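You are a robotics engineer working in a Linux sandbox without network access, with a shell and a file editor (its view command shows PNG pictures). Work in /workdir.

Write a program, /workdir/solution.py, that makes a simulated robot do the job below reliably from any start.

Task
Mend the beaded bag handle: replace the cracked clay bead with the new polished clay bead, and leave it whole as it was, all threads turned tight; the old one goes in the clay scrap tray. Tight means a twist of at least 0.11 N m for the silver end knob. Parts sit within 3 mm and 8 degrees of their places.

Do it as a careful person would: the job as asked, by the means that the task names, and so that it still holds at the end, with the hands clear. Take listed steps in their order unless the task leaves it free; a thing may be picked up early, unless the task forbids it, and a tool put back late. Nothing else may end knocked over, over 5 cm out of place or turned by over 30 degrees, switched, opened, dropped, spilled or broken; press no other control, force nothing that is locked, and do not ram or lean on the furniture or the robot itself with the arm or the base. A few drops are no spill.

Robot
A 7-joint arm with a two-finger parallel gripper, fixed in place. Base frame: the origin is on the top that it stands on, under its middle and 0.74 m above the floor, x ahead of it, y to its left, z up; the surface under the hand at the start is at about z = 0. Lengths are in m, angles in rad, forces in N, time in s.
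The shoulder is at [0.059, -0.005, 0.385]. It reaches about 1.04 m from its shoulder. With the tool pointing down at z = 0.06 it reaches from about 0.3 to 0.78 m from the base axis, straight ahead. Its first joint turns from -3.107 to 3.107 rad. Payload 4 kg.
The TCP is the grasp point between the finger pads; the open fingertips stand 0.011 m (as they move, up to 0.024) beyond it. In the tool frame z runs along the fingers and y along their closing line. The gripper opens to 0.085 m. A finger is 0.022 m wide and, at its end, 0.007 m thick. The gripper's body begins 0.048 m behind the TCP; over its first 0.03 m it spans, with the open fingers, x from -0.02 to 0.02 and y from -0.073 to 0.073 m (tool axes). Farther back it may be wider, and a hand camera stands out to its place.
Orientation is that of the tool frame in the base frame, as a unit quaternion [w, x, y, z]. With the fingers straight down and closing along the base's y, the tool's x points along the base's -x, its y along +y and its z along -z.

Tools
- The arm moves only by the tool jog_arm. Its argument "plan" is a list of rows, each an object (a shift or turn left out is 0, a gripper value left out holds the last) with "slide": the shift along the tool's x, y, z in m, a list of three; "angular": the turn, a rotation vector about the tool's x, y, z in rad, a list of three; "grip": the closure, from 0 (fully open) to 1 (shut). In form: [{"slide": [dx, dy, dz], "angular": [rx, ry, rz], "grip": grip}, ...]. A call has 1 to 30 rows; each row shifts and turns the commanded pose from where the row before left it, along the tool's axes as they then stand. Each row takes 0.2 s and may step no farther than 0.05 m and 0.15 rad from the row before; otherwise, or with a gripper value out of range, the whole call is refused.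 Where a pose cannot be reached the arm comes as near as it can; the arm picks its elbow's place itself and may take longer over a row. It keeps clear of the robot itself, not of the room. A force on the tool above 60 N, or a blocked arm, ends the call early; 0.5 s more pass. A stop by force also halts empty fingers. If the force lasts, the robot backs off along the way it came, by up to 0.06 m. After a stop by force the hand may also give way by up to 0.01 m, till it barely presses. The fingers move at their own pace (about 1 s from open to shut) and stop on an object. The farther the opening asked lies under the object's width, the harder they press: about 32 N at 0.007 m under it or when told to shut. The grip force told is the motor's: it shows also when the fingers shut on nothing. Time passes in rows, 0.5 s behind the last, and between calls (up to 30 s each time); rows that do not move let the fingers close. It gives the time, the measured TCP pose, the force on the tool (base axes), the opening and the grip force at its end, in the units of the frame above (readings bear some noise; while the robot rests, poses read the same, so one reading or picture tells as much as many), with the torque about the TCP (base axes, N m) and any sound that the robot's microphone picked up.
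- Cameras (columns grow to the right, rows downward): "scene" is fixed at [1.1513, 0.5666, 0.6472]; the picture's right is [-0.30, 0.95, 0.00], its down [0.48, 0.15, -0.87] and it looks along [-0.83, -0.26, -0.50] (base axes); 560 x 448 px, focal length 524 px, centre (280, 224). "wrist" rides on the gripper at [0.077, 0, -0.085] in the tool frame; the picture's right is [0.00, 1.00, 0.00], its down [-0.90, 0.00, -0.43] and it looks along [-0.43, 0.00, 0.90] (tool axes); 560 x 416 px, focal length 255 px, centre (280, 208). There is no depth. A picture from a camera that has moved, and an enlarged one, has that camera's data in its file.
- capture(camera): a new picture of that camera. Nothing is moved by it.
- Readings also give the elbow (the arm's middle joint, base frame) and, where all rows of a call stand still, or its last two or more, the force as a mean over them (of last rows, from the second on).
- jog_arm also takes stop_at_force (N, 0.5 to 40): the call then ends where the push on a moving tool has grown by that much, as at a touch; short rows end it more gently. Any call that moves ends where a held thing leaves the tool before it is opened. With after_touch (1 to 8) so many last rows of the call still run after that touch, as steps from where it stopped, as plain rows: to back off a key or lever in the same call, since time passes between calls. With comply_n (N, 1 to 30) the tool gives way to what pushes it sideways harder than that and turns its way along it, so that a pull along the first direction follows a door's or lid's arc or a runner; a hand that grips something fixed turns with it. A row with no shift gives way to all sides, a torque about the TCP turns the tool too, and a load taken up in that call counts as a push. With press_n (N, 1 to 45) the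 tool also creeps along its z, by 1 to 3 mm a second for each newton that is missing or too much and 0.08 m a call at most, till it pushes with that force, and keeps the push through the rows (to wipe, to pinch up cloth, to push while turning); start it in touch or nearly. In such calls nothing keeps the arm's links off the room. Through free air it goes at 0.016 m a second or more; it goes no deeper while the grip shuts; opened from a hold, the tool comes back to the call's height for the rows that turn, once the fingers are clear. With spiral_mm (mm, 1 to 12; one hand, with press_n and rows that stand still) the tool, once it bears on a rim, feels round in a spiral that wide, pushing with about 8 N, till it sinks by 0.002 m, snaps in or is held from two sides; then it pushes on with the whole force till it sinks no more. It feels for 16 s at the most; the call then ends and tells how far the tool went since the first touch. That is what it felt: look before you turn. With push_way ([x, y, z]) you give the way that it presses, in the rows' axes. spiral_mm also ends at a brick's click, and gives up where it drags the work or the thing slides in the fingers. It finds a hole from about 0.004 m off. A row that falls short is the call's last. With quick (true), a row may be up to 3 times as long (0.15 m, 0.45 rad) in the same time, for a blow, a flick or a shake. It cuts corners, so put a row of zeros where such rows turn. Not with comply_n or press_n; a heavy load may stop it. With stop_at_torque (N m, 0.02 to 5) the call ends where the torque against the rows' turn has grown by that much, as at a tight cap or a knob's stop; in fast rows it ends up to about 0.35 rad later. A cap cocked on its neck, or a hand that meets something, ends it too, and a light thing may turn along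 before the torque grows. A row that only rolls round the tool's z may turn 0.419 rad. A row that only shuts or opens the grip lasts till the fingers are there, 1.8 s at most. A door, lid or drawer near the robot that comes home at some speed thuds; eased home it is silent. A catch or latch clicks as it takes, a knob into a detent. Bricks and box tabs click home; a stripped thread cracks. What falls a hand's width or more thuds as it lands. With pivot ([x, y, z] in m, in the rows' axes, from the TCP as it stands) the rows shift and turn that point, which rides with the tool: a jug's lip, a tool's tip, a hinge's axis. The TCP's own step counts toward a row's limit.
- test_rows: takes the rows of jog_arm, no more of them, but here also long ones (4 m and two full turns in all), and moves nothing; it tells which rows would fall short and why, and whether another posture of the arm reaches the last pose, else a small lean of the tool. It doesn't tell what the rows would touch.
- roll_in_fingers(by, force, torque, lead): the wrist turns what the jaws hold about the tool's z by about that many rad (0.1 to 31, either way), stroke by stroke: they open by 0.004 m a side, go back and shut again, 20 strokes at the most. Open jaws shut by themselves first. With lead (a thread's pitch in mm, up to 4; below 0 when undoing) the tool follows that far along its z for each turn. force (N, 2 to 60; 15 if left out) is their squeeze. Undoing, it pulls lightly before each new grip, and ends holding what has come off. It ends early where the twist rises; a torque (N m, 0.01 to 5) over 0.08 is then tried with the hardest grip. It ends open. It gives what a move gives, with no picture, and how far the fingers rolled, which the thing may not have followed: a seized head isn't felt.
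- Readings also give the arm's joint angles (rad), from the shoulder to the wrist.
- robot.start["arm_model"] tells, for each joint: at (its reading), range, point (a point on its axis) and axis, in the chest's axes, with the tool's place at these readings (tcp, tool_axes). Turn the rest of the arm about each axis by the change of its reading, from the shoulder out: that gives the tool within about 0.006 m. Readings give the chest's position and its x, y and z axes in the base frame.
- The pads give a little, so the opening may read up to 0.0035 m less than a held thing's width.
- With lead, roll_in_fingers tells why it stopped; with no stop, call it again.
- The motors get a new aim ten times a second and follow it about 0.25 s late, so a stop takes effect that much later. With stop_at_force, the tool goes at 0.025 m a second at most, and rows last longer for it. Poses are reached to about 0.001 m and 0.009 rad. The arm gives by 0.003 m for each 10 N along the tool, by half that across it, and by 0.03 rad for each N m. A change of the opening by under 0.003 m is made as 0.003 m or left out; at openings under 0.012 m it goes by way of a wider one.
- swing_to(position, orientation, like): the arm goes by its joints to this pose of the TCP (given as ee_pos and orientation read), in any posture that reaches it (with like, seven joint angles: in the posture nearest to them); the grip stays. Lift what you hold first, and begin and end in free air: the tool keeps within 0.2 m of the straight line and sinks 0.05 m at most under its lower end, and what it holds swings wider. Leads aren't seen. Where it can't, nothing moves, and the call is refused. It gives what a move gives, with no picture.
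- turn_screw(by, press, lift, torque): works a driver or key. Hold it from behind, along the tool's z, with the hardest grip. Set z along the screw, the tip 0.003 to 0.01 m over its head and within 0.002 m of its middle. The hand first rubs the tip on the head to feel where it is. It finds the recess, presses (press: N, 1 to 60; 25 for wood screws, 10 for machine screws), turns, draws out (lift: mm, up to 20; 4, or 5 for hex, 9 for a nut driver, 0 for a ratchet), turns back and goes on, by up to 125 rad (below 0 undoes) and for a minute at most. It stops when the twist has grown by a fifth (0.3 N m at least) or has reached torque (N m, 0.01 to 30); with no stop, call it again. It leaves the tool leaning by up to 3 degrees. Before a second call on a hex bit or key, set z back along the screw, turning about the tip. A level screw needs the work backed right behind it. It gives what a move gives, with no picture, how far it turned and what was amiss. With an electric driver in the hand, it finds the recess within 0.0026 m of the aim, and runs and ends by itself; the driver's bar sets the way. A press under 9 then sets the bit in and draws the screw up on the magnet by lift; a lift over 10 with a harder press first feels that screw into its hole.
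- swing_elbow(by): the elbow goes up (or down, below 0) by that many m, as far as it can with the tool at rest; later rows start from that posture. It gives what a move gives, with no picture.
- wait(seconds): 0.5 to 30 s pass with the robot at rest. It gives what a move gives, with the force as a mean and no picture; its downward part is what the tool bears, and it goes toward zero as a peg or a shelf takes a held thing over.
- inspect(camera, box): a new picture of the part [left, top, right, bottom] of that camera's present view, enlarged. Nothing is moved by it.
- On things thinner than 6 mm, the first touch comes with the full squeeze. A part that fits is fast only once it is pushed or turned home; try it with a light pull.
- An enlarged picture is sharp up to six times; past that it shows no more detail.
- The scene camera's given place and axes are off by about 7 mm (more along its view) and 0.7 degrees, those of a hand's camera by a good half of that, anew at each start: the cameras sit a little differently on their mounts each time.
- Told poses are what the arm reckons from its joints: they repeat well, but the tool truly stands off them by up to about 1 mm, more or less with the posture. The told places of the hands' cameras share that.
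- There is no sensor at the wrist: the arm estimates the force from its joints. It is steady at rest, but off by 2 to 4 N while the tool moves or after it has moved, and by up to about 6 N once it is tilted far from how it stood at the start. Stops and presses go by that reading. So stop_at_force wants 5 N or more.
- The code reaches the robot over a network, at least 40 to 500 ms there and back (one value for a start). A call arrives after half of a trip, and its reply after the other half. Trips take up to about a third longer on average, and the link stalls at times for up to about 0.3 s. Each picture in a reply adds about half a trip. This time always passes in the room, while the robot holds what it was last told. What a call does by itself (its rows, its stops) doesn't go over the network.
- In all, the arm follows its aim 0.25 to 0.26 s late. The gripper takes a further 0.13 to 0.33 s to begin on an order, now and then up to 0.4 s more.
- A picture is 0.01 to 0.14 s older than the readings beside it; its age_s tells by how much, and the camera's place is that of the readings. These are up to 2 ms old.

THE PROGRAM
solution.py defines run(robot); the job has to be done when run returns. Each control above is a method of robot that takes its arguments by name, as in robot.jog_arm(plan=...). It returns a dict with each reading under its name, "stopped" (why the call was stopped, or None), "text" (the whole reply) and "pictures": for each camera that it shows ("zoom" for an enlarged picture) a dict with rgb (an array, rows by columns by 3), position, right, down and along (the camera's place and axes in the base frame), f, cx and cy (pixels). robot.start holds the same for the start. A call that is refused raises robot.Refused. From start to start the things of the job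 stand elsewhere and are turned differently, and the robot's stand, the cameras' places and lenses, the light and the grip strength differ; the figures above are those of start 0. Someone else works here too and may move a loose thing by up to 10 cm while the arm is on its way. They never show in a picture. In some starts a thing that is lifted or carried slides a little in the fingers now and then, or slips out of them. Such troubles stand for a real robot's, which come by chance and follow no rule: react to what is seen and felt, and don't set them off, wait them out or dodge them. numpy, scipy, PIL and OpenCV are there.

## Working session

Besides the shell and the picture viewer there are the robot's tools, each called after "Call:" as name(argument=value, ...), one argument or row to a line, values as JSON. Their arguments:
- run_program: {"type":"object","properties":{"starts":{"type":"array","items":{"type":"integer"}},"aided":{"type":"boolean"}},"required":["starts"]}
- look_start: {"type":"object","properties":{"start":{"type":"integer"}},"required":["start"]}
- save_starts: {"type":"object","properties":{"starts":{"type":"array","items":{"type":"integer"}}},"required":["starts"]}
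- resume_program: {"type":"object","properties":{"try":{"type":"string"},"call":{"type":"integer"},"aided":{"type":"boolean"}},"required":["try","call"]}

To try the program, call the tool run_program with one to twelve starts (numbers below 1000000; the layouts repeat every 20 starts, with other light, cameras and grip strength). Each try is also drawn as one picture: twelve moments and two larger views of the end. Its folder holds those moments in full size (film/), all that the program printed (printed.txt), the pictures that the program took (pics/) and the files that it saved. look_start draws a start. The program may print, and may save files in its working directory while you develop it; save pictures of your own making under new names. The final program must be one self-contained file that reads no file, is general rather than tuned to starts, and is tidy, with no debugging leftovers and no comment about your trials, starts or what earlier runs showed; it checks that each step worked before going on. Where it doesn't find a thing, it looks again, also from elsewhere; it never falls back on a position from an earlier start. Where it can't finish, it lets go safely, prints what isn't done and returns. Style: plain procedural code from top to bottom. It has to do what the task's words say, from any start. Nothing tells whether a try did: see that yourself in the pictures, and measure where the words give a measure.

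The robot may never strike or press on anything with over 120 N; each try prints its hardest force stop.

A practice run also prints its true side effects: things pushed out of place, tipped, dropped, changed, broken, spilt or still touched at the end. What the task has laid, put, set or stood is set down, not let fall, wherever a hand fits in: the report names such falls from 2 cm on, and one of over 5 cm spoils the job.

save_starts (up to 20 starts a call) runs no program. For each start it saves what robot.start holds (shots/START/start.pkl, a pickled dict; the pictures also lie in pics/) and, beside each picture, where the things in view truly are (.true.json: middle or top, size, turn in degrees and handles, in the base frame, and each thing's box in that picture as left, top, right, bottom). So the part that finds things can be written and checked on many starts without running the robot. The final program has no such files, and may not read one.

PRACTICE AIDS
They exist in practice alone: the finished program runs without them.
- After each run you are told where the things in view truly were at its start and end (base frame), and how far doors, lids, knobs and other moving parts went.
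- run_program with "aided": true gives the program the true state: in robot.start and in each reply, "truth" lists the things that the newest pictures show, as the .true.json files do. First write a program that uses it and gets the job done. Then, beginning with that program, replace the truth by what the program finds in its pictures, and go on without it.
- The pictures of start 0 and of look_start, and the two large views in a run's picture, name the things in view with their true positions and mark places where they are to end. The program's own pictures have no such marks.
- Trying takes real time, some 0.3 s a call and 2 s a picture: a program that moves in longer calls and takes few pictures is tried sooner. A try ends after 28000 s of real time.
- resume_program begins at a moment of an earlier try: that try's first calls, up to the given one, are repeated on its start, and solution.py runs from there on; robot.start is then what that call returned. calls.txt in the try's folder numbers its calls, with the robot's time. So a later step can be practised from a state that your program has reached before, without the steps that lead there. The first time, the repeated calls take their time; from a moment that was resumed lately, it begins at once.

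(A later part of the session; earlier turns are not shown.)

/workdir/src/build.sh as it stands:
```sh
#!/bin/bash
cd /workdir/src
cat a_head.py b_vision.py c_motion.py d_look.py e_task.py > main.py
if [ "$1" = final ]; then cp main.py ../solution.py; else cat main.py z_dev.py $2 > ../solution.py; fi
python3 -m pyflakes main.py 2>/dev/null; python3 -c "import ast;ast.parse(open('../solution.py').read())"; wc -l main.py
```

Call:
run_program(
  starts=[11,2,3,4,5,6,7,8],
  aided=true,
)

```text
start 11: the program crashed; ended at 394 s after 68 calls; force stops 0; side effects: handle knob is still touched; picture: runs/014_start11/film.png
truly, at the start (base frame, m): amber bead middle [0.499, 0.138, 0.064], turned 45.0 degrees; turquoise bead middle [0.499, 0.138, 0.082], turned 45.0 degrees; polished clay bead middle [0.446, 0.069, 0.015], turned -40.0 degrees; silver spacer bead middle [0.499, 0.138, 0.134], turned 45.0 degrees; turquoise bead middle [0.499, 0.138, 0.15], turned 45.0 degrees; amber bead middle [0.499, 0.138, 0.168], turned 45.0 degrees; silver end knob middle [0.499, 0.138, 0.187], turned 45.0 degrees; cracked clay bead middle [0.499, 0.138, 0.116], turned 45.0 degrees; handle scrap top [0.668, 0.308, 0.005], turned 45.0 degrees; leaflet middle [0.478, 0.487, 0.133], turned 50.0 degrees
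truly, at the end (base frame, m): amber bead middle [0.499, 0.138, 0.064], turned 45.0 degrees; turquoise bead middle [0.499, 0.138, 0.082], turned 45.0 degrees; polished clay bead middle [0.446, 0.069, 0.015], turned -40.0 degrees; silver spacer bead middle [0.499, 0.138, 0.134], turned 45.0 degrees; turquoise bead middle [0.499, 0.138, 0.15], turned 45.0 degrees; amber bead middle [0.498, 0.138, 0.168], turned 45.0 degrees; silver end knob middle [0.572, 0.042, 0.013], turned -77.0 degrees; cracked clay bead middle [0.499, 0.138, 0.116], turned 45.0 degrees; handle scrap top [0.668, 0.308, 0.005], turned 45.0 degrees; bead board middle [0.346, -0.007, 0.011], turned 45.0 degrees; clay scrap tray middle [0.668, 0.308, 0.013], turned 45.0 degrees
The knob: it slipped out of the fingers.
Traceback (most recent call last):
  File "solution.py", line 1130, in run
    _run(_Spy(robot))
    ~~~~^^^^^^^^^^^^^
  File "solution.py", line 1076, in run
    persist(job, *steps[0][1:])
    ~~~~~~~^^^^^^^^^^^^^^^^^^^^
  File "solution.py", line 1105, in inner
    try: out = fn(*a, **k)
               ~~^^^^^^^^^
  File "solution.py", line 1041, in persist
    return step(job, name)
  File "solution.py", line 1000, in take_off
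    park(job)
    ~~~~^^^^^
  File "solution.py", line 1147, in park
    _park(job)
    ~~~~~^^^^^
  File "solution.py", line 901, in park
    set_down(job, free_spots(job, pitch), [pitch, pitch - 0.2, pitch + 0.2])
    ~~~~~~~~^^^^^^^^^^^^^^^^^^^^^^^^^^^^^^^^^^^^^^^^^^^^^^^^^^^^^^^^^^^^^^^^
  File "solution.py", line 1105, in inner
    try: out = fn(*a, **k)
               ~~^^^^^^^^^
  File "solution.py", line 891, in set_down
    middle = at_height(job.reading["ee_pos"], pose[2]) + measured_axes(job) @ offset
             ~~~~~~~~~^^^^^^^^^^^^^^^^^^^^^^^^^^^^^^^^
  File "solution.py", line 98, in at_height
    return points * [1, 1, 0] + height * UP
           ~~~~~~~^~~~~~~~~~~
TypeError: can't multiply sequence by non-int of type 'list'

start 2: the program ran to its end; ended at 1531 s after 768 calls; force stops 0; side effects: none; picture: runs/014_start2/film.png
truly, at the start (base frame, m): amber bead middle [0.205, 0.55, 0.064], turned 90.0 degrees; turquoise bead middle [0.205, 0.55, 0.082], turned 90.0 degrees; silver spacer bead middle [0.205, 0.55, 0.097], turned 90.0 degrees; polished clay bead middle [0.321, 0.455, 0.013], turned -102.0 degrees; silver spacer bead middle [0.205, 0.55, 0.134], turned 90.0 degrees; turquoise bead middle [0.205, 0.55, 0.15], turned 90.0 degrees; amber bead middle [0.205, 0.55, 0.168], turned 90.0 degrees; silver end knob middle [0.205, 0.55, 0.187], turned 90.0 degrees; cracked clay bead middle [0.205, 0.55, 0.116], turned 90.0 degrees; handle scrap top [0.205, 0.79, 0.005], turned 90.0 degrees
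truly, at the end (base frame, m): amber bead middle [0.205, 0.55, 0.064], turned 90.0 degrees; turquoise bead middle [0.205, 0.55, 0.082], turned 90.0 degrees; silver spacer bead middle [0.205, 0.55, 0.097], turned 90.0 degrees; polished clay bead middle [0.321, 0.455, 0.013], turned -102.0 degrees; silver spacer bead middle [0.205, 0.55, 0.134], turned 90.0 degrees; turquoise bead middle [0.205, 0.55, 0.15], turned 90.0 degrees; amber bead middle [0.205, 0.55, 0.168], turned 90.0 degrees; silver end knob middle [0.043, 0.488, 0.011], turned -71.0 degrees; cracked clay bead middle [0.205, 0.55, 0.116], turned 90.0 degrees; handle scrap top [0.205, 0.79, 0.005], turned 90.0 degrees; leaflet middle [-0.088, 0.907, 0.133], turned 97.0 degrees; clay scrap tray middle [0.205, 0.79, 0.013], turned 90.0 degrees
The knob: dropped on purpose.
The knob: it is nowhere to be seen.
The knob: it is nowhere to be seen.
The knob: it is nowhere to be seen.
The knob: it is nowhere to be seen.
The knob: it is nowhere to be seen.
Stopped: the knob gave trouble 6 times over.
Not done: take off the knob, take off the amber bead, take off the turquoise bead, take off the spacer, scrap the cracked bead, put on the polished bead, put on the spacer, put on the turquoise bead, put on the amber bead, put on the knob, tighten the knob

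start 3: the program ran to its end; ended at 1450 s after 948 calls; force stops 0; side effects: none; picture: runs/014_start3/film.png
truly, at the start (base frame, m): amber bead middle [0.251, 0.527, 0.064], turned 45.0 degrees; turquoise bead middle [0.251, 0.527, 0.082], turned 45.0 degrees; polished clay bead middle [0.349, 0.517, 0.013], turned 33.0 degrees; silver spacer bead middle [0.251, 0.527, 0.134], turned 45.0 degrees; turquoise bead middle [0.251, 0.527, 0.15], turned 45.0 degrees; amber bead middle [0.251, 0.527, 0.168], turned 45.0 degrees; silver end knob middle [0.251, 0.527, 0.187], turned 45.0 degrees; cracked clay bead middle [0.251, 0.527, 0.116], turned 45.0 degrees; handle scrap top [0.421, 0.696, 0.005], turned 45.0 degrees; bead board middle [0.099, 0.382, 0.011], turned 45.0 degrees
truly, at the end (base frame, m): amber bead middle [0.251, 0.527, 0.064], turned 45.0 degrees; turquoise bead middle [0.251, 0.527, 0.082], turned 45.0 degrees; silver spacer bead middle [0.251, 0.527, 0.097], turned 45.0 degrees; polished clay bead middle [0.349, 0.517, 0.013], turned 33.0 degrees; silver spacer bead middle [0.251, 0.527, 0.134], turned 45.0 degrees; turquoise bead middle [0.251, 0.527, 0.15], turned 45.0 degrees; amber bead middle [0.251, 0.527, 0.168], turned 46.0 degrees; silver end knob middle [0.223, 0.361, 0.011], turned 96.0 degrees; cracked clay bead middle [0.251, 0.527, 0.116], turned 45.0 degrees; handle scrap top [0.421, 0.696, 0.005], turned 45.0 degrees; leaflet middle [0.143, 0.834, 0.133], turned 51.0 degrees; bead board middle [0.099, 0.382, 0.011], turned 45.0 degrees
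The knob: dropped on purpose.
The knob: it is nowhere to be seen.
The knob: it is nowhere to be seen.
The knob: it is nowhere to be seen.
The knob: it is nowhere to be seen.
The knob: it is nowhere to be seen.
Stopped: the knob gave trouble 6 times over.
Not done: take off the knob, take off the amber bead, take off the turquoise bead, take off the spacer, scrap the cracked bead, put on the polished bead, put on the spacer, put on the turquoise bead, put on the amber bead, put on the knob, tighten the knob

start 4: the program crashed; ended at 902 s after 462 calls; force stops 1, the hardest at 198 N; side effects: handle knob is still touched; picture: runs/014_start4/film.png
truly, at the start (base frame, m): amber bead middle [0.5, 0.145, 0.064], turned 0.0 degrees; turquoise bead middle [0.5, 0.145, 0.082], turned 0.0 degrees; silver spacer bead middle [0.5, 0.145, 0.097], turned 0.0 degrees; polished clay bead middle [0.445, 0.196, 0.013], turned -117.0 degrees; silver spacer bead middle [0.5, 0.145, 0.134], turned 0.0 degrees; turquoise bead middle [0.5, 0.145, 0.15], turned 0.0 degrees; amber bead middle [0.5, 0.145, 0.168], turned 0.0 degrees; silver end knob middle [0.5, 0.145, 0.187], turned 0.0 degrees; cracked clay bead middle [0.5, 0.145, 0.116], turned 0.0 degrees; handle scrap top [0.74, 0.145, 0.005], turned 0.0 degrees
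truly, at the end (base frame, m): amber bead middle [0.5, 0.145, 0.064], turned 0.0 degrees; turquoise bead middle [0.5, 0.145, 0.082], turned 0.0 degrees; turquoise bead middle [0.5, 0.145, 0.15], turned 0.0 degrees; amber bead middle [0.5, 0.145, 0.168], turned 0.0 degrees; silver end knob middle [0.615, 0.061, 0.012], turned -155.0 degrees; cracked clay bead middle [0.5, 0.145, 0.116], turned 0.0 degrees; handle scrap top [0.74, 0.145, 0.005], turned 0.0 degrees; clay scrap tray middle [0.74, 0.145, 0.013], turned 0.0 degrees; bead board middle [0.29, 0.15, 0.011], turned 0.0 degrees; leaflet middle [0.746, 0.383, 0.133], turned -20.0 degrees
The knob: dropped on purpose.
The knob: it is nowhere to be seen.
The knob: it is nowhere to be seen.
The knob: the arm did not get where it was sent.
Traceback (most recent call last):
  File "solution.py", line 1130, in run
    _run(_Spy(robot))
    ~~~~^^^^^^^^^^^^^
  File "solution.py", line 1076, in run
    persist(job, *steps[0][1:])
    ~~~~~~~^^^^^^^^^^^^^^^^^^^^
  File "solution.py", line 1105, in inner
    try: out = fn(*a, **k)
               ~~^^^^^^^^^
  File "solution.py", line 1041, in persist
    return step(job, name)
  File "solution.py", line 1000, in take_off
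    park(job)
    ~~~~^^^^^
  File "solution.py", line 1147, in park
    _park(job)
    ~~~~~^^^^^
  File "solution.py", line 901, in park
    set_down(job, free_spots(job, pitch), [pitch, pitch - 0.2, pitch + 0.2])
    ~~~~~~~~^^^^^^^^^^^^^^^^^^^^^^^^^^^^^^^^^^^^^^^^^^^^^^^^^^^^^^^^^^^^^^^^
  File "solution.py", line 1105, in inner
    try: out = fn(*a, **k)
               ~~^^^^^^^^^
  File "solution.py", line 891, in set_down
    middle = at_height(job.reading["ee_pos"], pose[2]) + measured_axes(job) @ offset
             ~~~~~~~~~^^^^^^^^^^^^^^^^^^^^^^^^^^^^^^^^
  File "solution.py", line 98, in at_height
    return points * [1, 1, 0] + height * UP
           ~~~~~~~^~~~~~~~~~~
TypeError: can't multiply sequence by non-int of type 'list'

start 5: the program crashed; ended at 372 s after 84 calls; force stops 0; side effects: handle knob is still touched; picture: runs/014_start5/film.png
truly, at the start (base frame, m): amber bead middle [0.155, 0.55, 0.064], turned 90.0 degrees; turquoise bead middle [0.155, 0.55, 0.082], turned 90.0 degrees; silver spacer bead middle [0.155, 0.55, 0.097], turned 90.0 degrees; polished clay bead middle [0.279, 0.44, 0.013], turned 13.0 degrees; silver spacer bead middle [0.155, 0.55, 0.134], turned 90.0 degrees; turquoise bead middle [0.155, 0.55, 0.15], turned 90.0 degrees; amber bead middle [0.155, 0.55, 0.168], turned 90.0 degrees; silver end knob middle [0.155, 0.55, 0.187], turned 90.0 degrees; cracked clay bead middle [0.155, 0.55, 0.116], turned 90.0 degrees; handle scrap top [0.155, 0.79, 0.005], turned 90.0 degrees
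truly, at the end (base frame, m): amber bead middle [0.155, 0.55, 0.064], turned 90.0 degrees; turquoise bead middle [0.155, 0.55, 0.082], turned 90.0 degrees; silver spacer bead middle [0.155, 0.55, 0.097], turned 90.0 degrees; polished clay bead middle [0.279, 0.44, 0.013], turned 13.0 degrees; silver spacer bead middle [0.155, 0.55, 0.134], turned 90.0 degrees; turquoise bead middle [0.155, 0.55, 0.15], turned 90.0 degrees; amber bead middle [0.155, 0.55, 0.168], turned 91.0 degrees; silver end knob middle [0.275, 0.552, 0.016], turned -130.0 degrees; cracked clay bead middle [0.155, 0.55, 0.116], turned 90.0 degrees; handle scrap top [0.155, 0.79, 0.005], turned 90.0 degrees; bead board middle [0.256, 0.31, 0.011], turned 65.0 degrees; clay scrap tray middle [0.155, 0.79, 0.013], turned 90.0 degrees; leaflet middle [-0.093, 0.672, 0.133], turned 100.0 degrees
The knob: dropped on purpose.
Traceback (most recent call last):
  File "solution.py", line 1130, in run
    _run(_Spy(robot))
    ~~~~^^^^^^^^^^^^^
  File "solution.py", line 1076, in run
    persist(job, *steps[0][1:])
    ~~~~~~~^^^^^^^^^^^^^^^^^^^^
  File "solution.py", line 1105, in inner
    try: out = fn(*a, **k)
               ~~^^^^^^^^^
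  File "solution.py", line 1041, in persist
    return step(job, name)
  File "solution.py", line 1000, in take_off
    park(job)
    ~~~~^^^^^
  File "solution.py", line 1147, in park
    _park(job)
    ~~~~~^^^^^
  File "solution.py", line 901, in park
    set_down(job, free_spots(job, pitch), [pitch, pitch - 0.2, pitch + 0.2])
    ~~~~~~~~^^^^^^^^^^^^^^^^^^^^^^^^^^^^^^^^^^^^^^^^^^^^^^^^^^^^^^^^^^^^^^^^
  File "solution.py", line 1105, in inner
    try: out = fn(*a, **k)
               ~~^^^^^^^^^
  File "solution.py", line 891, in set_down
    middle = at_height(job.reading["ee_pos"], pose[2]) + measured_axes(job) @ offset
             ~~~~~~~~~^^^^^^^^^^^^^^^^^^^^^^^^^^^^^^^^
  File "solution.py", line 98, in at_height
    return points * [1, 1, 0] + height * UP
           ~~~~~~~^~~~~~~~~~~
TypeError: can't multiply sequence by non-int of type 'list'

start 6: the program crashed; ended at 290 s after 59 calls; force stops 0; side effects: handle knob is still touched; picture: runs/014_start6/film.png
truly, at the start (base frame, m): amber bead middle [0.205, 0.45, 0.064], turned 90.0 degrees; turquoise bead middle [0.205, 0.45, 0.082], turned 90.0 degrees; polished clay bead middle [0.148, 0.51, 0.013], turned 117.0 degrees; silver spacer bead middle [0.205, 0.45, 0.134], turned 90.0 degrees; turquoise bead middle [0.205, 0.45, 0.15], turned 90.0 degrees; amber bead middle [0.205, 0.45, 0.168], turned 90.0 degrees; silver end knob middle [0.205, 0.45, 0.187], turned 90.0 degrees; cracked clay bead middle [0.205, 0.45, 0.116], turned 90.0 degrees; handle scrap top [0.205, 0.69, 0.005], turned 90.0 degrees
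truly, at the end (base frame, m): amber bead middle [0.205, 0.45, 0.064], turned 90.0 degrees; turquoise bead middle [0.205, 0.45, 0.082], turned 90.0 degrees; polished clay bead middle [0.148, 0.51, 0.013], turned 117.0 degrees; silver spacer bead middle [0.205, 0.45, 0.134], turned 90.0 degrees; turquoise bead middle [0.205, 0.45, 0.15], turned 90.0 degrees; amber bead middle [0.205, 0.45, 0.168], turned 91.0 degrees; silver end knob middle [0.301, 0.377, 0.012], turned 76.0 degrees; cracked clay bead middle [0.205, 0.45, 0.116], turned 90.0 degrees; handle scrap top [0.205, 0.69, 0.005], turned 90.0 degrees; bead board middle [0.2, 0.24, 0.011], turned 90.0 degrees; clay scrap tray middle [0.205, 0.69, 0.013], turned 90.0 degrees
The knob: the arm did not get where it was sent.
Traceback (most recent call last):
  File "solution.py", line 1130, in run
    _run(_Spy(robot))
    ~~~~^^^^^^^^^^^^^
  File "solution.py", line 1076, in run
    persist(job, *steps[0][1:])
    ~~~~~~~^^^^^^^^^^^^^^^^^^^^
  File "solution.py", line 1105, in inner
    try: out = fn(*a, **k)
               ~~^^^^^^^^^
  File "solution.py", line 1041, in persist
    return step(job, name)
  File "solution.py", line 1000, in take_off
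    park(job)
    ~~~~^^^^^
  File "solution.py", line 1147, in park
    _park(job)
    ~~~~~^^^^^
  File "solution.py", line 901, in park
    set_down(job, free_spots(job, pitch), [pitch, pitch - 0.2, pitch + 0.2])
    ~~~~~~~~^^^^^^^^^^^^^^^^^^^^^^^^^^^^^^^^^^^^^^^^^^^^^^^^^^^^^^^^^^^^^^^^
  File "solution.py", line 1105, in inner
    try: out = fn(*a, **k)
               ~~^^^^^^^^^
  File "solution.py", line 891, in set_down
    middle = at_height(job.reading["ee_pos"], pose[2]) + measured_axes(job) @ offset
             ~~~~~~~~~^^^^^^^^^^^^^^^^^^^^^^^^^^^^^^^^
  File "solution.py", line 98, in at_height
    return points * [1, 1, 0] + height * UP
           ~~~~~~~^~~~~~~~~~~
TypeError: can't multiply sequence by non-int of type 'list'

start 7: the program ran to its end; ended at 1890 s after 995 calls; force stops 0; side effects: none; picture: runs/014_start7/film.png
truly, at the start (base frame, m): amber bead middle [0.205, 0.55, 0.064], turned 90.0 degrees; turquoise bead middle [0.205, 0.55, 0.082], turned 90.0 degrees; polished clay bead middle [0.192, 0.635, 0.013], turned 73.0 degrees; silver spacer bead middle [0.205, 0.55, 0.134], turned 90.0 degrees; turquoise bead middle [0.205, 0.55, 0.15], turned 90.0 degrees; amber bead middle [0.205, 0.55, 0.168], turned 90.0 degrees; silver end knob middle [0.205, 0.55, 0.187], turned 90.0 degrees; cracked clay bead middle [0.205, 0.55, 0.116], turned 90.0 degrees; handle scrap top [0.205, 0.79, 0.005], turned 90.0 degrees
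truly, at the end (base frame, m): amber bead middle [0.205, 0.55, 0.064], turned 90.0 degrees; turquoise bead middle [0.205, 0.55, 0.082], turned 90.0 degrees; silver spacer bead middle [0.205, 0.55, 0.097], turned 90.0 degrees; polished clay bead middle [0.207, 0.64, 0.013], turned 88.0 degrees; silver spacer bead middle [0.205, 0.55, 0.134], turned 90.0 degrees; turquoise bead middle [0.205, 0.55, 0.15], turned 90.0 degrees; amber bead middle [0.205, 0.55, 0.168], turned 90.0 degrees; silver end knob middle [0.284, 0.543, 0.011], turned -53.0 degrees; cracked clay bead middle [0.205, 0.55, 0.116], turned 90.0 degrees; handle scrap top [0.205, 0.79, 0.005], turned 90.0 degrees; leaflet middle [-0.132, 0.566, 0.133], turned 80.0 degrees; clay scrap tray middle [0.205, 0.79, 0.013], turned 90.0 degrees
The knob: dropped on purpose.
The knob: it is nowhere to be seen.
The knob: it is nowhere to be seen.
The knob: it is nowhere to be seen.
The knob: it is nowhere to be seen.
The knob: it is nowhere to be seen.
Stopped: the knob gave trouble 6 times over.
Not done: take off the knob, take off the amber bead, take off the turquoise bead, take off the spacer, scrap the cracked bead, put on the polished bead, put on the spacer, put on the turquoise bead, put on the amber bead, put on the knob, tighten the knob

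start 8: the program crashed; ended at 334 s after 83 calls; force stops 0; side effects: handle knob is still touched; picture: runs/014_start8/film.png
truly, at the start (base frame, m): amber bead middle [0.322, 0.456, 0.064], turned 45.0 degrees; turquoise bead middle [0.322, 0.456, 0.082], turned 45.0 degrees; polished clay bead middle [0.294, 0.292, 0.025], turned 166.0 degrees; silver spacer bead middle [0.322, 0.456, 0.134], turned 45.0 degrees; turquoise bead middle [0.322, 0.456, 0.15], turned 45.0 degrees; amber bead middle [0.322, 0.456, 0.168], turned 45.0 degrees; silver end knob middle [0.322, 0.456, 0.187], turned 45.0 degrees; cracked clay bead middle [0.322, 0.456, 0.116], turned 45.0 degrees; handle scrap top [0.491, 0.626, 0.005], turned 45.0 degrees
truly, at the end (base frame, m): amber bead middle [0.322, 0.456, 0.064], turned 45.0 degrees; turquoise bead middle [0.322, 0.456, 0.082], turned 45.0 degrees; polished clay bead middle [0.294, 0.292, 0.025], turned 166.0 degrees; silver spacer bead middle [0.322, 0.456, 0.134], turned 45.0 degrees; turquoise bead middle [0.322, 0.456, 0.15], turned 45.0 degrees; amber bead middle [0.322, 0.456, 0.168], turned 45.0 degrees; silver end knob middle [0.417, 0.385, 0.012], turned 10.0 degrees; cracked clay bead middle [0.322, 0.456, 0.116], turned 45.0 degrees; handle scrap top [0.491, 0.626, 0.005], turned 45.0 degrees; bead board middle [0.259, 0.221, 0.011], turned 28.0 degrees; clay scrap tray middle [0.491, 0.626, 0.013], turned 45.0 degrees; leaflet middle [0.235, 0.71, 0.133], turned 61.0 degrees
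The knob: dropped on purpose.
Traceback (most recent call last):
  File "solution.py", line 1130, in run
    _run(_Spy(robot))
    ~~~~^^^^^^^^^^^^^
  File "solution.py", line 1076, in run
    persist(job, *steps[0][1:])
    ~~~~~~~^^^^^^^^^^^^^^^^^^^^
  File "solution.py", line 1105, in inner
    try: out = fn(*a, **k)
               ~~^^^^^^^^^
  File "solution.py", line 1041, in persist
    return step(job, name)
  File "solution.py", line 1000, in take_off
    park(job)
    ~~~~^^^^^
  File "solution.py", line 1147, in park
    _park(job)
    ~~~~~^^^^^
  File "solution.py", line 901, in park
    set_down(job, free_spots(job, pitch), [pitch, pitch - 0.2, pitch + 0.2])
    ~~~~~~~~^^^^^^^^^^^^^^^^^^^^^^^^^^^^^^^^^^^^^^^^^^^^^^^^^^^^^^^^^^^^^^^^
  File "solution.py", line 1105, in inner
    try: out = fn(*a, **k)
               ~~^^^^^^^^^
  File "solution.py", line 891, in set_down
    middle = at_height(job.reading["ee_pos"], pose[2]) + measured_axes(job) @ offset
             ~~~~~~~~~^^^^^^^^^^^^^^^^^^^^^^^^^^^^^^^^
  File "solution.py", line 98, in at_height
    return points * [1, 1, 0] + height * UP
           ~~~~~~~^~~~~~~~~~~
TypeError: can't multiply sequence by non-int of type 'list'
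```

```bash
cd /workdir && cat build.sh && wc -l src/*.py && cat src/a_head.py src/b_vision.py
```

```text
cat: build.sh: No such file or directory
```

```bash
cd /workdir && cat src/c_motion.py src/d_look.py
```

```text
# Moving the arm

def measured_axes(job):
    w, x, y, z = job.reading["orientation"]
    return Rotation.from_quat([x, y, z, w]).as_matrix()


def measured_pose(job):
    """The present pose, with the heading unwound as the wrist joint is."""
    axes, position = measured_axes(job), np.array(job.reading["ee_pos"])
    about = azimuth(position) + job.reading["joint angles"][6]
    heading = about + wrap(np.arctan2(axes[0, 1], -axes[1, 1]) - about)
    return np.r_[position, heading, np.arctan2(axes[2, 0], -axes[2, 2])]


def note(job, reading):
    """Keep a reading and check that what the hand held is still in it. Tells why a call stopped."""
    job.reading = reading
    stopped = reading["stopped"] or ""
    if job.held and ("left the tool" in stopped or not grips(job, job.held.name)):
        name, job.held, job.aim = job.held.name, None, None
        job.places[name] = None
        if gap(reading["ee_pos"], job.rod) < 0.03:
            job.on_rod.add(name)
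        raise Setback("it slipped out of the fingers")
    return stopped


def grips(job, name):
    return -0.0045 < job.reading["grip_width"] - 2 * PARTS[name][0] < 0.003


def set_opening(job, width):
    note(job, job.robot.jog_arm(plan=[{"grip": float(np.clip(1 - width / 0.085, 0, 1))}]))


def aimed_pose(job):
    return measured_pose(job) if job.aim is None else job.aim


def rows_through(job, poses, step, turn):
    """Rows that lead from the last commanded pose straight through the given ones."""
    last = aimed_pose(job)
    axes = measured_axes(job) if job.aim is None else tool_axes(*last[3:])
    rows = []
    for pose in poses:
        change = pose - last
        count = int(max(np.linalg.norm(change[:3]) / step, np.linalg.norm(change[3:]) / turn)) + 1
        for index in range(1, count + 1):
            ahead = tool_axes(*(last + change * index / count)[3:])
            rows.append({"slide": (axes.T @ change[:3] / count).tolist(),
                         "angular": Rotation.from_matrix(axes.T @ ahead).as_rotvec().tolist()})
            axes = ahead
        last = pose
    return rows


def glide(job, pose, step=0.04, **options):
    """Move straight to a pose. Tells whether the hand got there without a stop."""
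    rows = rows_through(job, [pose], step, 0.13)
    job.aim = None
    for first in range(0, len(rows), 30):
        if note(job, job.robot.jog_arm(plan=rows[first:first + 30], **options)):
            return False
    if np.linalg.norm(job.reading["ee_pos"] - pose[:3]) > 0.003:
        settle(job)
    if np.linalg.norm(job.reading["ee_pos"] - pose[:3]) < 0.005:
        job.aim = pose
    return job.aim is not None


def settle(job):
    note(job, job.robot.jog_arm(plan=[{}]))


def line_up(job, pose):
    """Go to a pose and take out most of the error that is left there."""
    travel(job, pose)
    settle(job)
    job.aim = np.r_[pose[:3] + 0.7 * (job.reading["ee_pos"] - pose[:3]), pose[3:]]
    glide(job, pose)


def with_height(pose, height):
    return np.r_[pose[:2], height, pose[3:]]


def feel_to(job, pose):
    """Move slowly straight up or down to a pose. Tells whether something stopped the hand."""
    touched = not glide(job, pose, step=0.003, stop_at_force=TOUCH)
    reached = measured_pose(job)
    if touched and gap(reached, pose) < 0.002:
        job.aim = with_height(pose, reached[2])
    return touched


def route(job, pose):
    """Up, across above everything on the way, and down."""
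    start = aimed_pose(job)
    if gap(start, pose) < 0.003 and np.abs(pose - start)[3:].max() < 0.05:
        return [pose]
    height = CRUISE
    if job.ground:
        track = np.linspace(start[:3], pose[:3], 40)[:, None] + 0.025 * level_ring(8)
        height = max(CRUISE, height_under(job.ground, track).max() + 0.05)
    return [with_height(start, max(start[2], height)), with_height(pose, max(pose[2], height)), pose]


def travel(job, pose, exactly=True):
    """Go to a pose by a safe route."""
    for waypoint in route(job, pose):
        if np.abs(waypoint - aimed_pose(job)).max() > 0.0005 and not glide(job, waypoint):
            if exactly or job.reading["ee_pos"][2] < CRUISE - 0.01:
                raise Setback("the arm did not get where it was sent")


def in_reach(job, pose):
    return "fall short" not in job.robot.test_rows(plan=rows_through(job, route(job, pose), 0.12, 0.5))["text"]


# Choosing how to hold the hand

def block(xs, ys, zs):
    return np.stack(np.meshgrid(xs, ys, zs), -1).reshape(-1, 3)


def hand_points(radius):
    """Points in the tool frame of the fingers, open round a part, and of the rest of the hand."""
    across = radius + np.linspace(0.004, 0.017, 6)
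    fingers = block(np.linspace(-0.012, 0.012, 9), np.r_[across, -across], [FINGERTIP, 0.005])
    knuckles = block([-0.02, 0.0, 0.02], [-0.05, -0.03, 0.03, 0.05], [-0.02])
    palm = block([-0.02, 0.0, 0.02], np.linspace(-0.07, 0.07, 9), [-0.048, -0.078])
    camera = block([0.06, 0.08, 0.1], np.linspace(-0.03, 0.03, 5), [-0.075, -0.11])
    head = block([0.04, 0.06, 0.08], np.linspace(-0.05, 0.05, 6), [-0.14, -0.17])
    socket = block([-0.05, -0.068], np.linspace(-0.03, 0.03, 5), [-0.08, -0.11, -0.14])
    wrist = [0.047 * level_ring(16) - back * UP for back in (0.085, 0.12, 0.16, 0.22, 0.3)]
    return fingers, np.vstack([knuckles, palm, camera, head, socket, *wrist])


def clash(job, name, pose, nearby):
    """How deep the hand would reach into the things on the table."""
    axes = tool_axes(*pose[3:])
    fingers, body = (pose[:3] + points @ axes.T for points in hand_points(PARTS[name][0]))
    total = 0.0
    for points, ground, margin in ((fingers, nearby or job.ground, 0.0), (body, job.ground, 0.008)):
        vice = np.interp(gap(points, job.rod), [0.022, 0.032, 0.036, 0.04], [0.2, 0.038, 0.038, 0.0])
        heights = np.maximum(height_under(ground, points), vice)
        total += np.clip(heights + margin - points[:, 2], 0, 0.02).sum()
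    return total


def alike(pose, other, angle):
    return gap(pose, other) < 0.02 and abs(pose[3] - other[3]) < angle and abs(pose[4] - other[4]) < 0.15


def best_pose(job, name, options, nearby=None):
    """Of (pose, drawback) options, the one in reach that is clearest of everything around.

    The choice is shunned from then on, unless the step that asked for it works.
    """
    def cost(option):
        pose, drawback = option
        failures = sum(alike(pose, other, 0.5) for other in job.unproven)
        return clash(job, name, pose, nearby) + drawback + 0.002 * (pose[3] - azimuth(pose)) ** 2 + 0.2 * failures

    tried = []
    for pose, _ in sorted(options, key=cost):
        if len(tried) < 40 and not any(alike(pose, other, 0.1) for other in tried):
            if in_reach(job, pose):
                job.unproven.append(pose)
                return pose
            tried.append(pose)
    raise Setback("the arm cannot reach the place")


def pose_for(place, offset, heading, pitch):
    """The pose that brings a point of the tool frame to a place."""
    return np.r_[place - tool_axes(heading, pitch) @ offset, heading, pitch]


def grip_offset(name, axis, pitch):
    """Where a part's middle lies in the tool frame, gripped as deep as its support allows."""
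    room = resting_height(name, axis) - 0.002 - 0.011 * abs(np.sin(pitch))
    deepest = 0.007 if name == "polished bead" else 0.0095
    return (FINGERTIP - np.clip(room / np.cos(pitch), 0.002, deepest)) * UP


def grip_options(name, middle, axis):
    if axis[2] > 0.9 or axis[2] < -0.9:
        turns = np.linspace(-2.7, 2.7, 37)
        pitches = {0.0: 0.0, 0.25: 0.1, -0.25: 0.1, 0.5: 0.15, -0.5: 0.15}
    else:
        ends = [0.0] if name == "knob" else [0.0, np.pi]
        turns = [wrap(bearing(axis) + end + skew - azimuth(middle)) for end in ends for skew in (0.0, 0.2, -0.2)]
        pitches = {-0.6: 0.0, -0.4: 0.02, -0.2: 0.08, 0.0: 0.15, 0.3: 0.3}
    options = []
    for turn in turns:
        heading = azimuth(middle) + turn
        skew = abs(np.cross(level(heading), axis)[2])
        for pitch, drawback in pitches.items():
            for shift in (0.0, 0.004, -0.004):
                pose = pose_for(middle, grip_offset(name, axis, pitch) + [shift, 0, 0], heading, pitch)
                options.append((pose, drawback + 5 * abs(shift) + 0.5 * skew))
    return options


def free_spots(job, pitch):
    """Places on bare wood near the vice with room for the hand, each with its drawback."""
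    table, heights, cell = job.ground.table, job.ground.heights, job.ground.cell
    room = np.minimum(ndimage.distance_transform_edt(heights == 0) * cell,
                      ndimage.distance_transform_edt(heights < 0.05) * cell - 0.05)
    for place in job.places.values():
        if place is not None:
            room = np.minimum(room, gap(table, place) - 0.016)
    outward = gap(table, SHOULDER)
    nearest = 0.56 if pitch > 0.5 else 0.39  # a leaning hand needs room between its wrist and the robot
    drawback = (4 * np.maximum(0.055 - room, 0) + 0.6 * np.abs(gap(table, job.rod) - 0.12)
                + 2 * np.abs(outward - np.clip(outward, nearest, 0.63)))
    spots = []
    for _ in range(8):
        spots.append((table.reshape(-1, 3)[drawback.argmin()], drawback.min()))
        drawback[gap(table, spots[-1][0]) < 0.04] = np.inf
    return spots


# Looking

def hover(job, place, height, turn):
    """Bring the hand over a place, or as near to it as it gets pointing down, and let it settle."""
    outward = np.clip(gap(place, SHOULDER), 0.32, 0.68 if height < 0.3 else 0.6)
    position = np.r_[SHOULDER, height] + outward * level(azimuth(place))
    travel(job, np.r_[position, turned(place, turn), 0.0], exactly=False)
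    settle(job)


def wide_picture(job):
    """The hand camera's picture, less the rows that the fingers reach into."""
    picture = job.robot.capture(camera="wrist")["pictures"]["wrist"]
    return dict(picture, rgb=picture["rgb"][:ROWS_ABOVE_FINGERS])


def close_view(job, point, half_width):
    """An enlarged view of a point from the hand camera."""
    axes = measured_axes(job)
    camera = dict(job.camera, position=job.reading["ee_pos"] + axes @ job.camera["position"],
                  axes=job.camera["axes"] @ axes.T)
    half = np.array([half_width, half_width * 0.75])
    middle = np.clip(project(camera, point), half, 2 * job.camera["centre"] - half)
    box = np.r_[middle - half, middle + half].astype(int).tolist()
    return make_view(job.robot.inspect(camera="wrist", box=box)["pictures"]["zoom"], job.wood, job.mounting)


def camera_on_hand(job):
    """The hand camera in the tool frame."""
    view, axes = make_view(job.robot.start["pictures"]["wrist"]), measured_axes(job)
    return {"position": (view["position"] - job.reading["ee_pos"]) @ axes, "axes": view["axes"] @ axes,
            "f": view["f"], "centre": view["centre"]}


def nearest_first(job, turns):
    present = aimed_pose(job)
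    return sorted(turns, reverse=bool(present[3] > azimuth(present)))


def survey(job, place):
    """Three wide pictures from high over a place."""
    pictures = []
    for turn in nearest_first(job, (-2.1, 0.0, 2.1)):
        hover(job, place, SURVEY_HEIGHT, turn)
        pictures.append(wide_picture(job))
    return pictures


def map_table(job, pictures):
    """Bring the height map up to date from survey pictures, and give their views."""
    views = [make_view(picture, job.wood, job.mounting) for picture in pictures]
    ground = relief(views, job.rod, 0.5, 0.004, with_tall_things=True)
    if job.ground:
        ground.heights = np.where(ground.heights < TALL, ground.heights, job.ground.heights)
    job.ground = ground
    return views


def stations(job):
    """Places to survey from: over the vice first, then round it."""
    return [job.rod] + [job.rod + 0.22 * level(azimuth(job.rod) + turn) for turn in (1.0, -1.0, -2.3, 2.3)]


def handle_views(job, rod):
    """Four close views of the handle from all round."""
    views = []
    for turn, aside in nearest_first(job, [(-1.9, 0.05), (-0.6, 0.0), (0.6, -0.05), (1.9, 0.0)]):
        place = rod + tool_axes(azimuth(rod) + turn, 0.0) @ [-0.015, aside, 0.0]
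        hover(job, place, CRUISE, turn + azimuth(rod) - azimuth(place))
        views.append(close_view(job, at_height(rod, 0.14), 75))
    return views


def find_handle(job):
    """Find the rod, learn how the hand camera sits, and map the table."""
    for direction in (None, 0.0, 0.9, -0.9, 0.45, -0.45):
        if direction is not None:
            hover(job, np.r_[SHOULDER, 0] + 0.4 * level(direction), SURVEY_HEIGHT, 2.7)
        guess = spot_handle(make_view(job.robot.capture(camera="scene")["pictures"]["scene"]))
        if guess is None:
            guess = spot_handle(make_view(job.robot.capture(camera="wrist")["pictures"]["wrist"]))
        if guess is None:
            continue
        pictures = survey(job, guess)
        job.wood = np.median([make_view(picture)["tint"][:, 140:420] for picture in pictures], axis=(0, 1, 2))
        around = grid(guess, 0.12, 0.003)
        views = [make_view(picture, job.wood) for picture in pictures]
        vice = ndimage.binary_opening(colour_share(views, "vice", at_height(around, 0.02)) > 0.3)
        if vice.sum() > 50:
            guess = around[vice].mean(0)
        for _ in range(2):
            job.mounting = np.zeros(6)
            job.rod, job.mounting, misfit = fit_rod_and_camera(handle_views(job, guess), guess)
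            if misfit < 1.5 and gap(job.rod, guess) < 0.012:
                job.views = map_table(job, pictures)
                return
            guess = guess + (job.rod - guess).clip(-0.02, 0.02)
    raise GiveUp("the handle was not found")


def examine(job, name, guess):
    """Look closely for a part near a guess. Gives its middle, its axis and its surroundings, or None."""
    away = bearing(guess - job.rod) - azimuth(guess) if gap(guess, job.rod) < 0.08 else 0.0
    views = []
    for turn in nearest_first(job, [wrap(away - 1.1), wrap(away + 1.1)]):
        hover(job, guess, CRUISE, turn)
        views.append(close_view(job, at_height(guess, 0.015), 46))
    match, middle, axis = fit_part(views, name, guess)
    if match < 0.28 or colour_inside(views, name, middle, axis) < 0.2:
        return None
    if axis[2] > 0.9 and np.linalg.norm(middle - guess) < 0.003 and gap(middle, guess) < 0.0015:
        middle = guess
    nearby = relief(views, middle, 0.05, 0.001, with_tall_things=False)
    nearby.heights[gap(nearby.table, middle) < PARTS[name][0] + 0.004] = 0
    nearby.heights = ndimage.maximum_filter(nearby.heights, 3)
    job.places[name] = middle
    return SimpleNamespace(middle=middle, axis=axis, nearby=nearby)


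def candidates(job, name, views, ruled_out):
    """The likeliest places of a part in survey views."""
    others = [place for other, place in job.places.items() if other != name and place is not None]
    places = [place for _, place in patches(views, name, job.rod, PARTS[name][0], 0.016)
              if height_under(job.ground, place + 0.02 * level_ring(8)).mean() < 0.06
              and all(gap(place, known) > 0.016 for known in others + ruled_out + [job.rod])]
    return places[:3]


def find_part(job, name):
    """Look for a loose part where it last was, then all over the table."""
    if job.places.get(name) is not None:
        found = examine(job, name, job.places[name])
        if found:
            return found
    job.places[name] = None
    ruled_out = []
    for station in stations(job):
        for guess in candidates(job, name, map_table(job, survey(job, station)), ruled_out):
            found = examine(job, name, guess)
            if found:
                return found
            ruled_out.append(guess)
    raise Setback("it is nowhere to be seen")


def tray_in(job, views):
    """The middle of the tray in wide views, or None."""
    trays = patches(views, "tray", job.rod, 0.055, 0.015)
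    return at_height(trays[0][1], TRAY_FLOOR) if trays and trays[0][0] > 0.7 else None


def find_tray(job):
    """Look for the tray where it last was, then all over the table."""
    for station in stations(job) + [None]:
        if job.tray is not None:
            views = []
            for turn in nearest_first(job, (-1.1, 1.1)):
                hover(job, job.tray, CRUISE, turn)
                views.append(make_view(wide_picture(job), job.wood, job.mounting))
            job.tray = tray_in(job, views)
            if job.tray is not None:
                return job.tray
        if station is not None:
            job.tray = tray_in(job, map_table(job, survey(job, station)))
    raise GiveUp("the scrap tray was not found")
```

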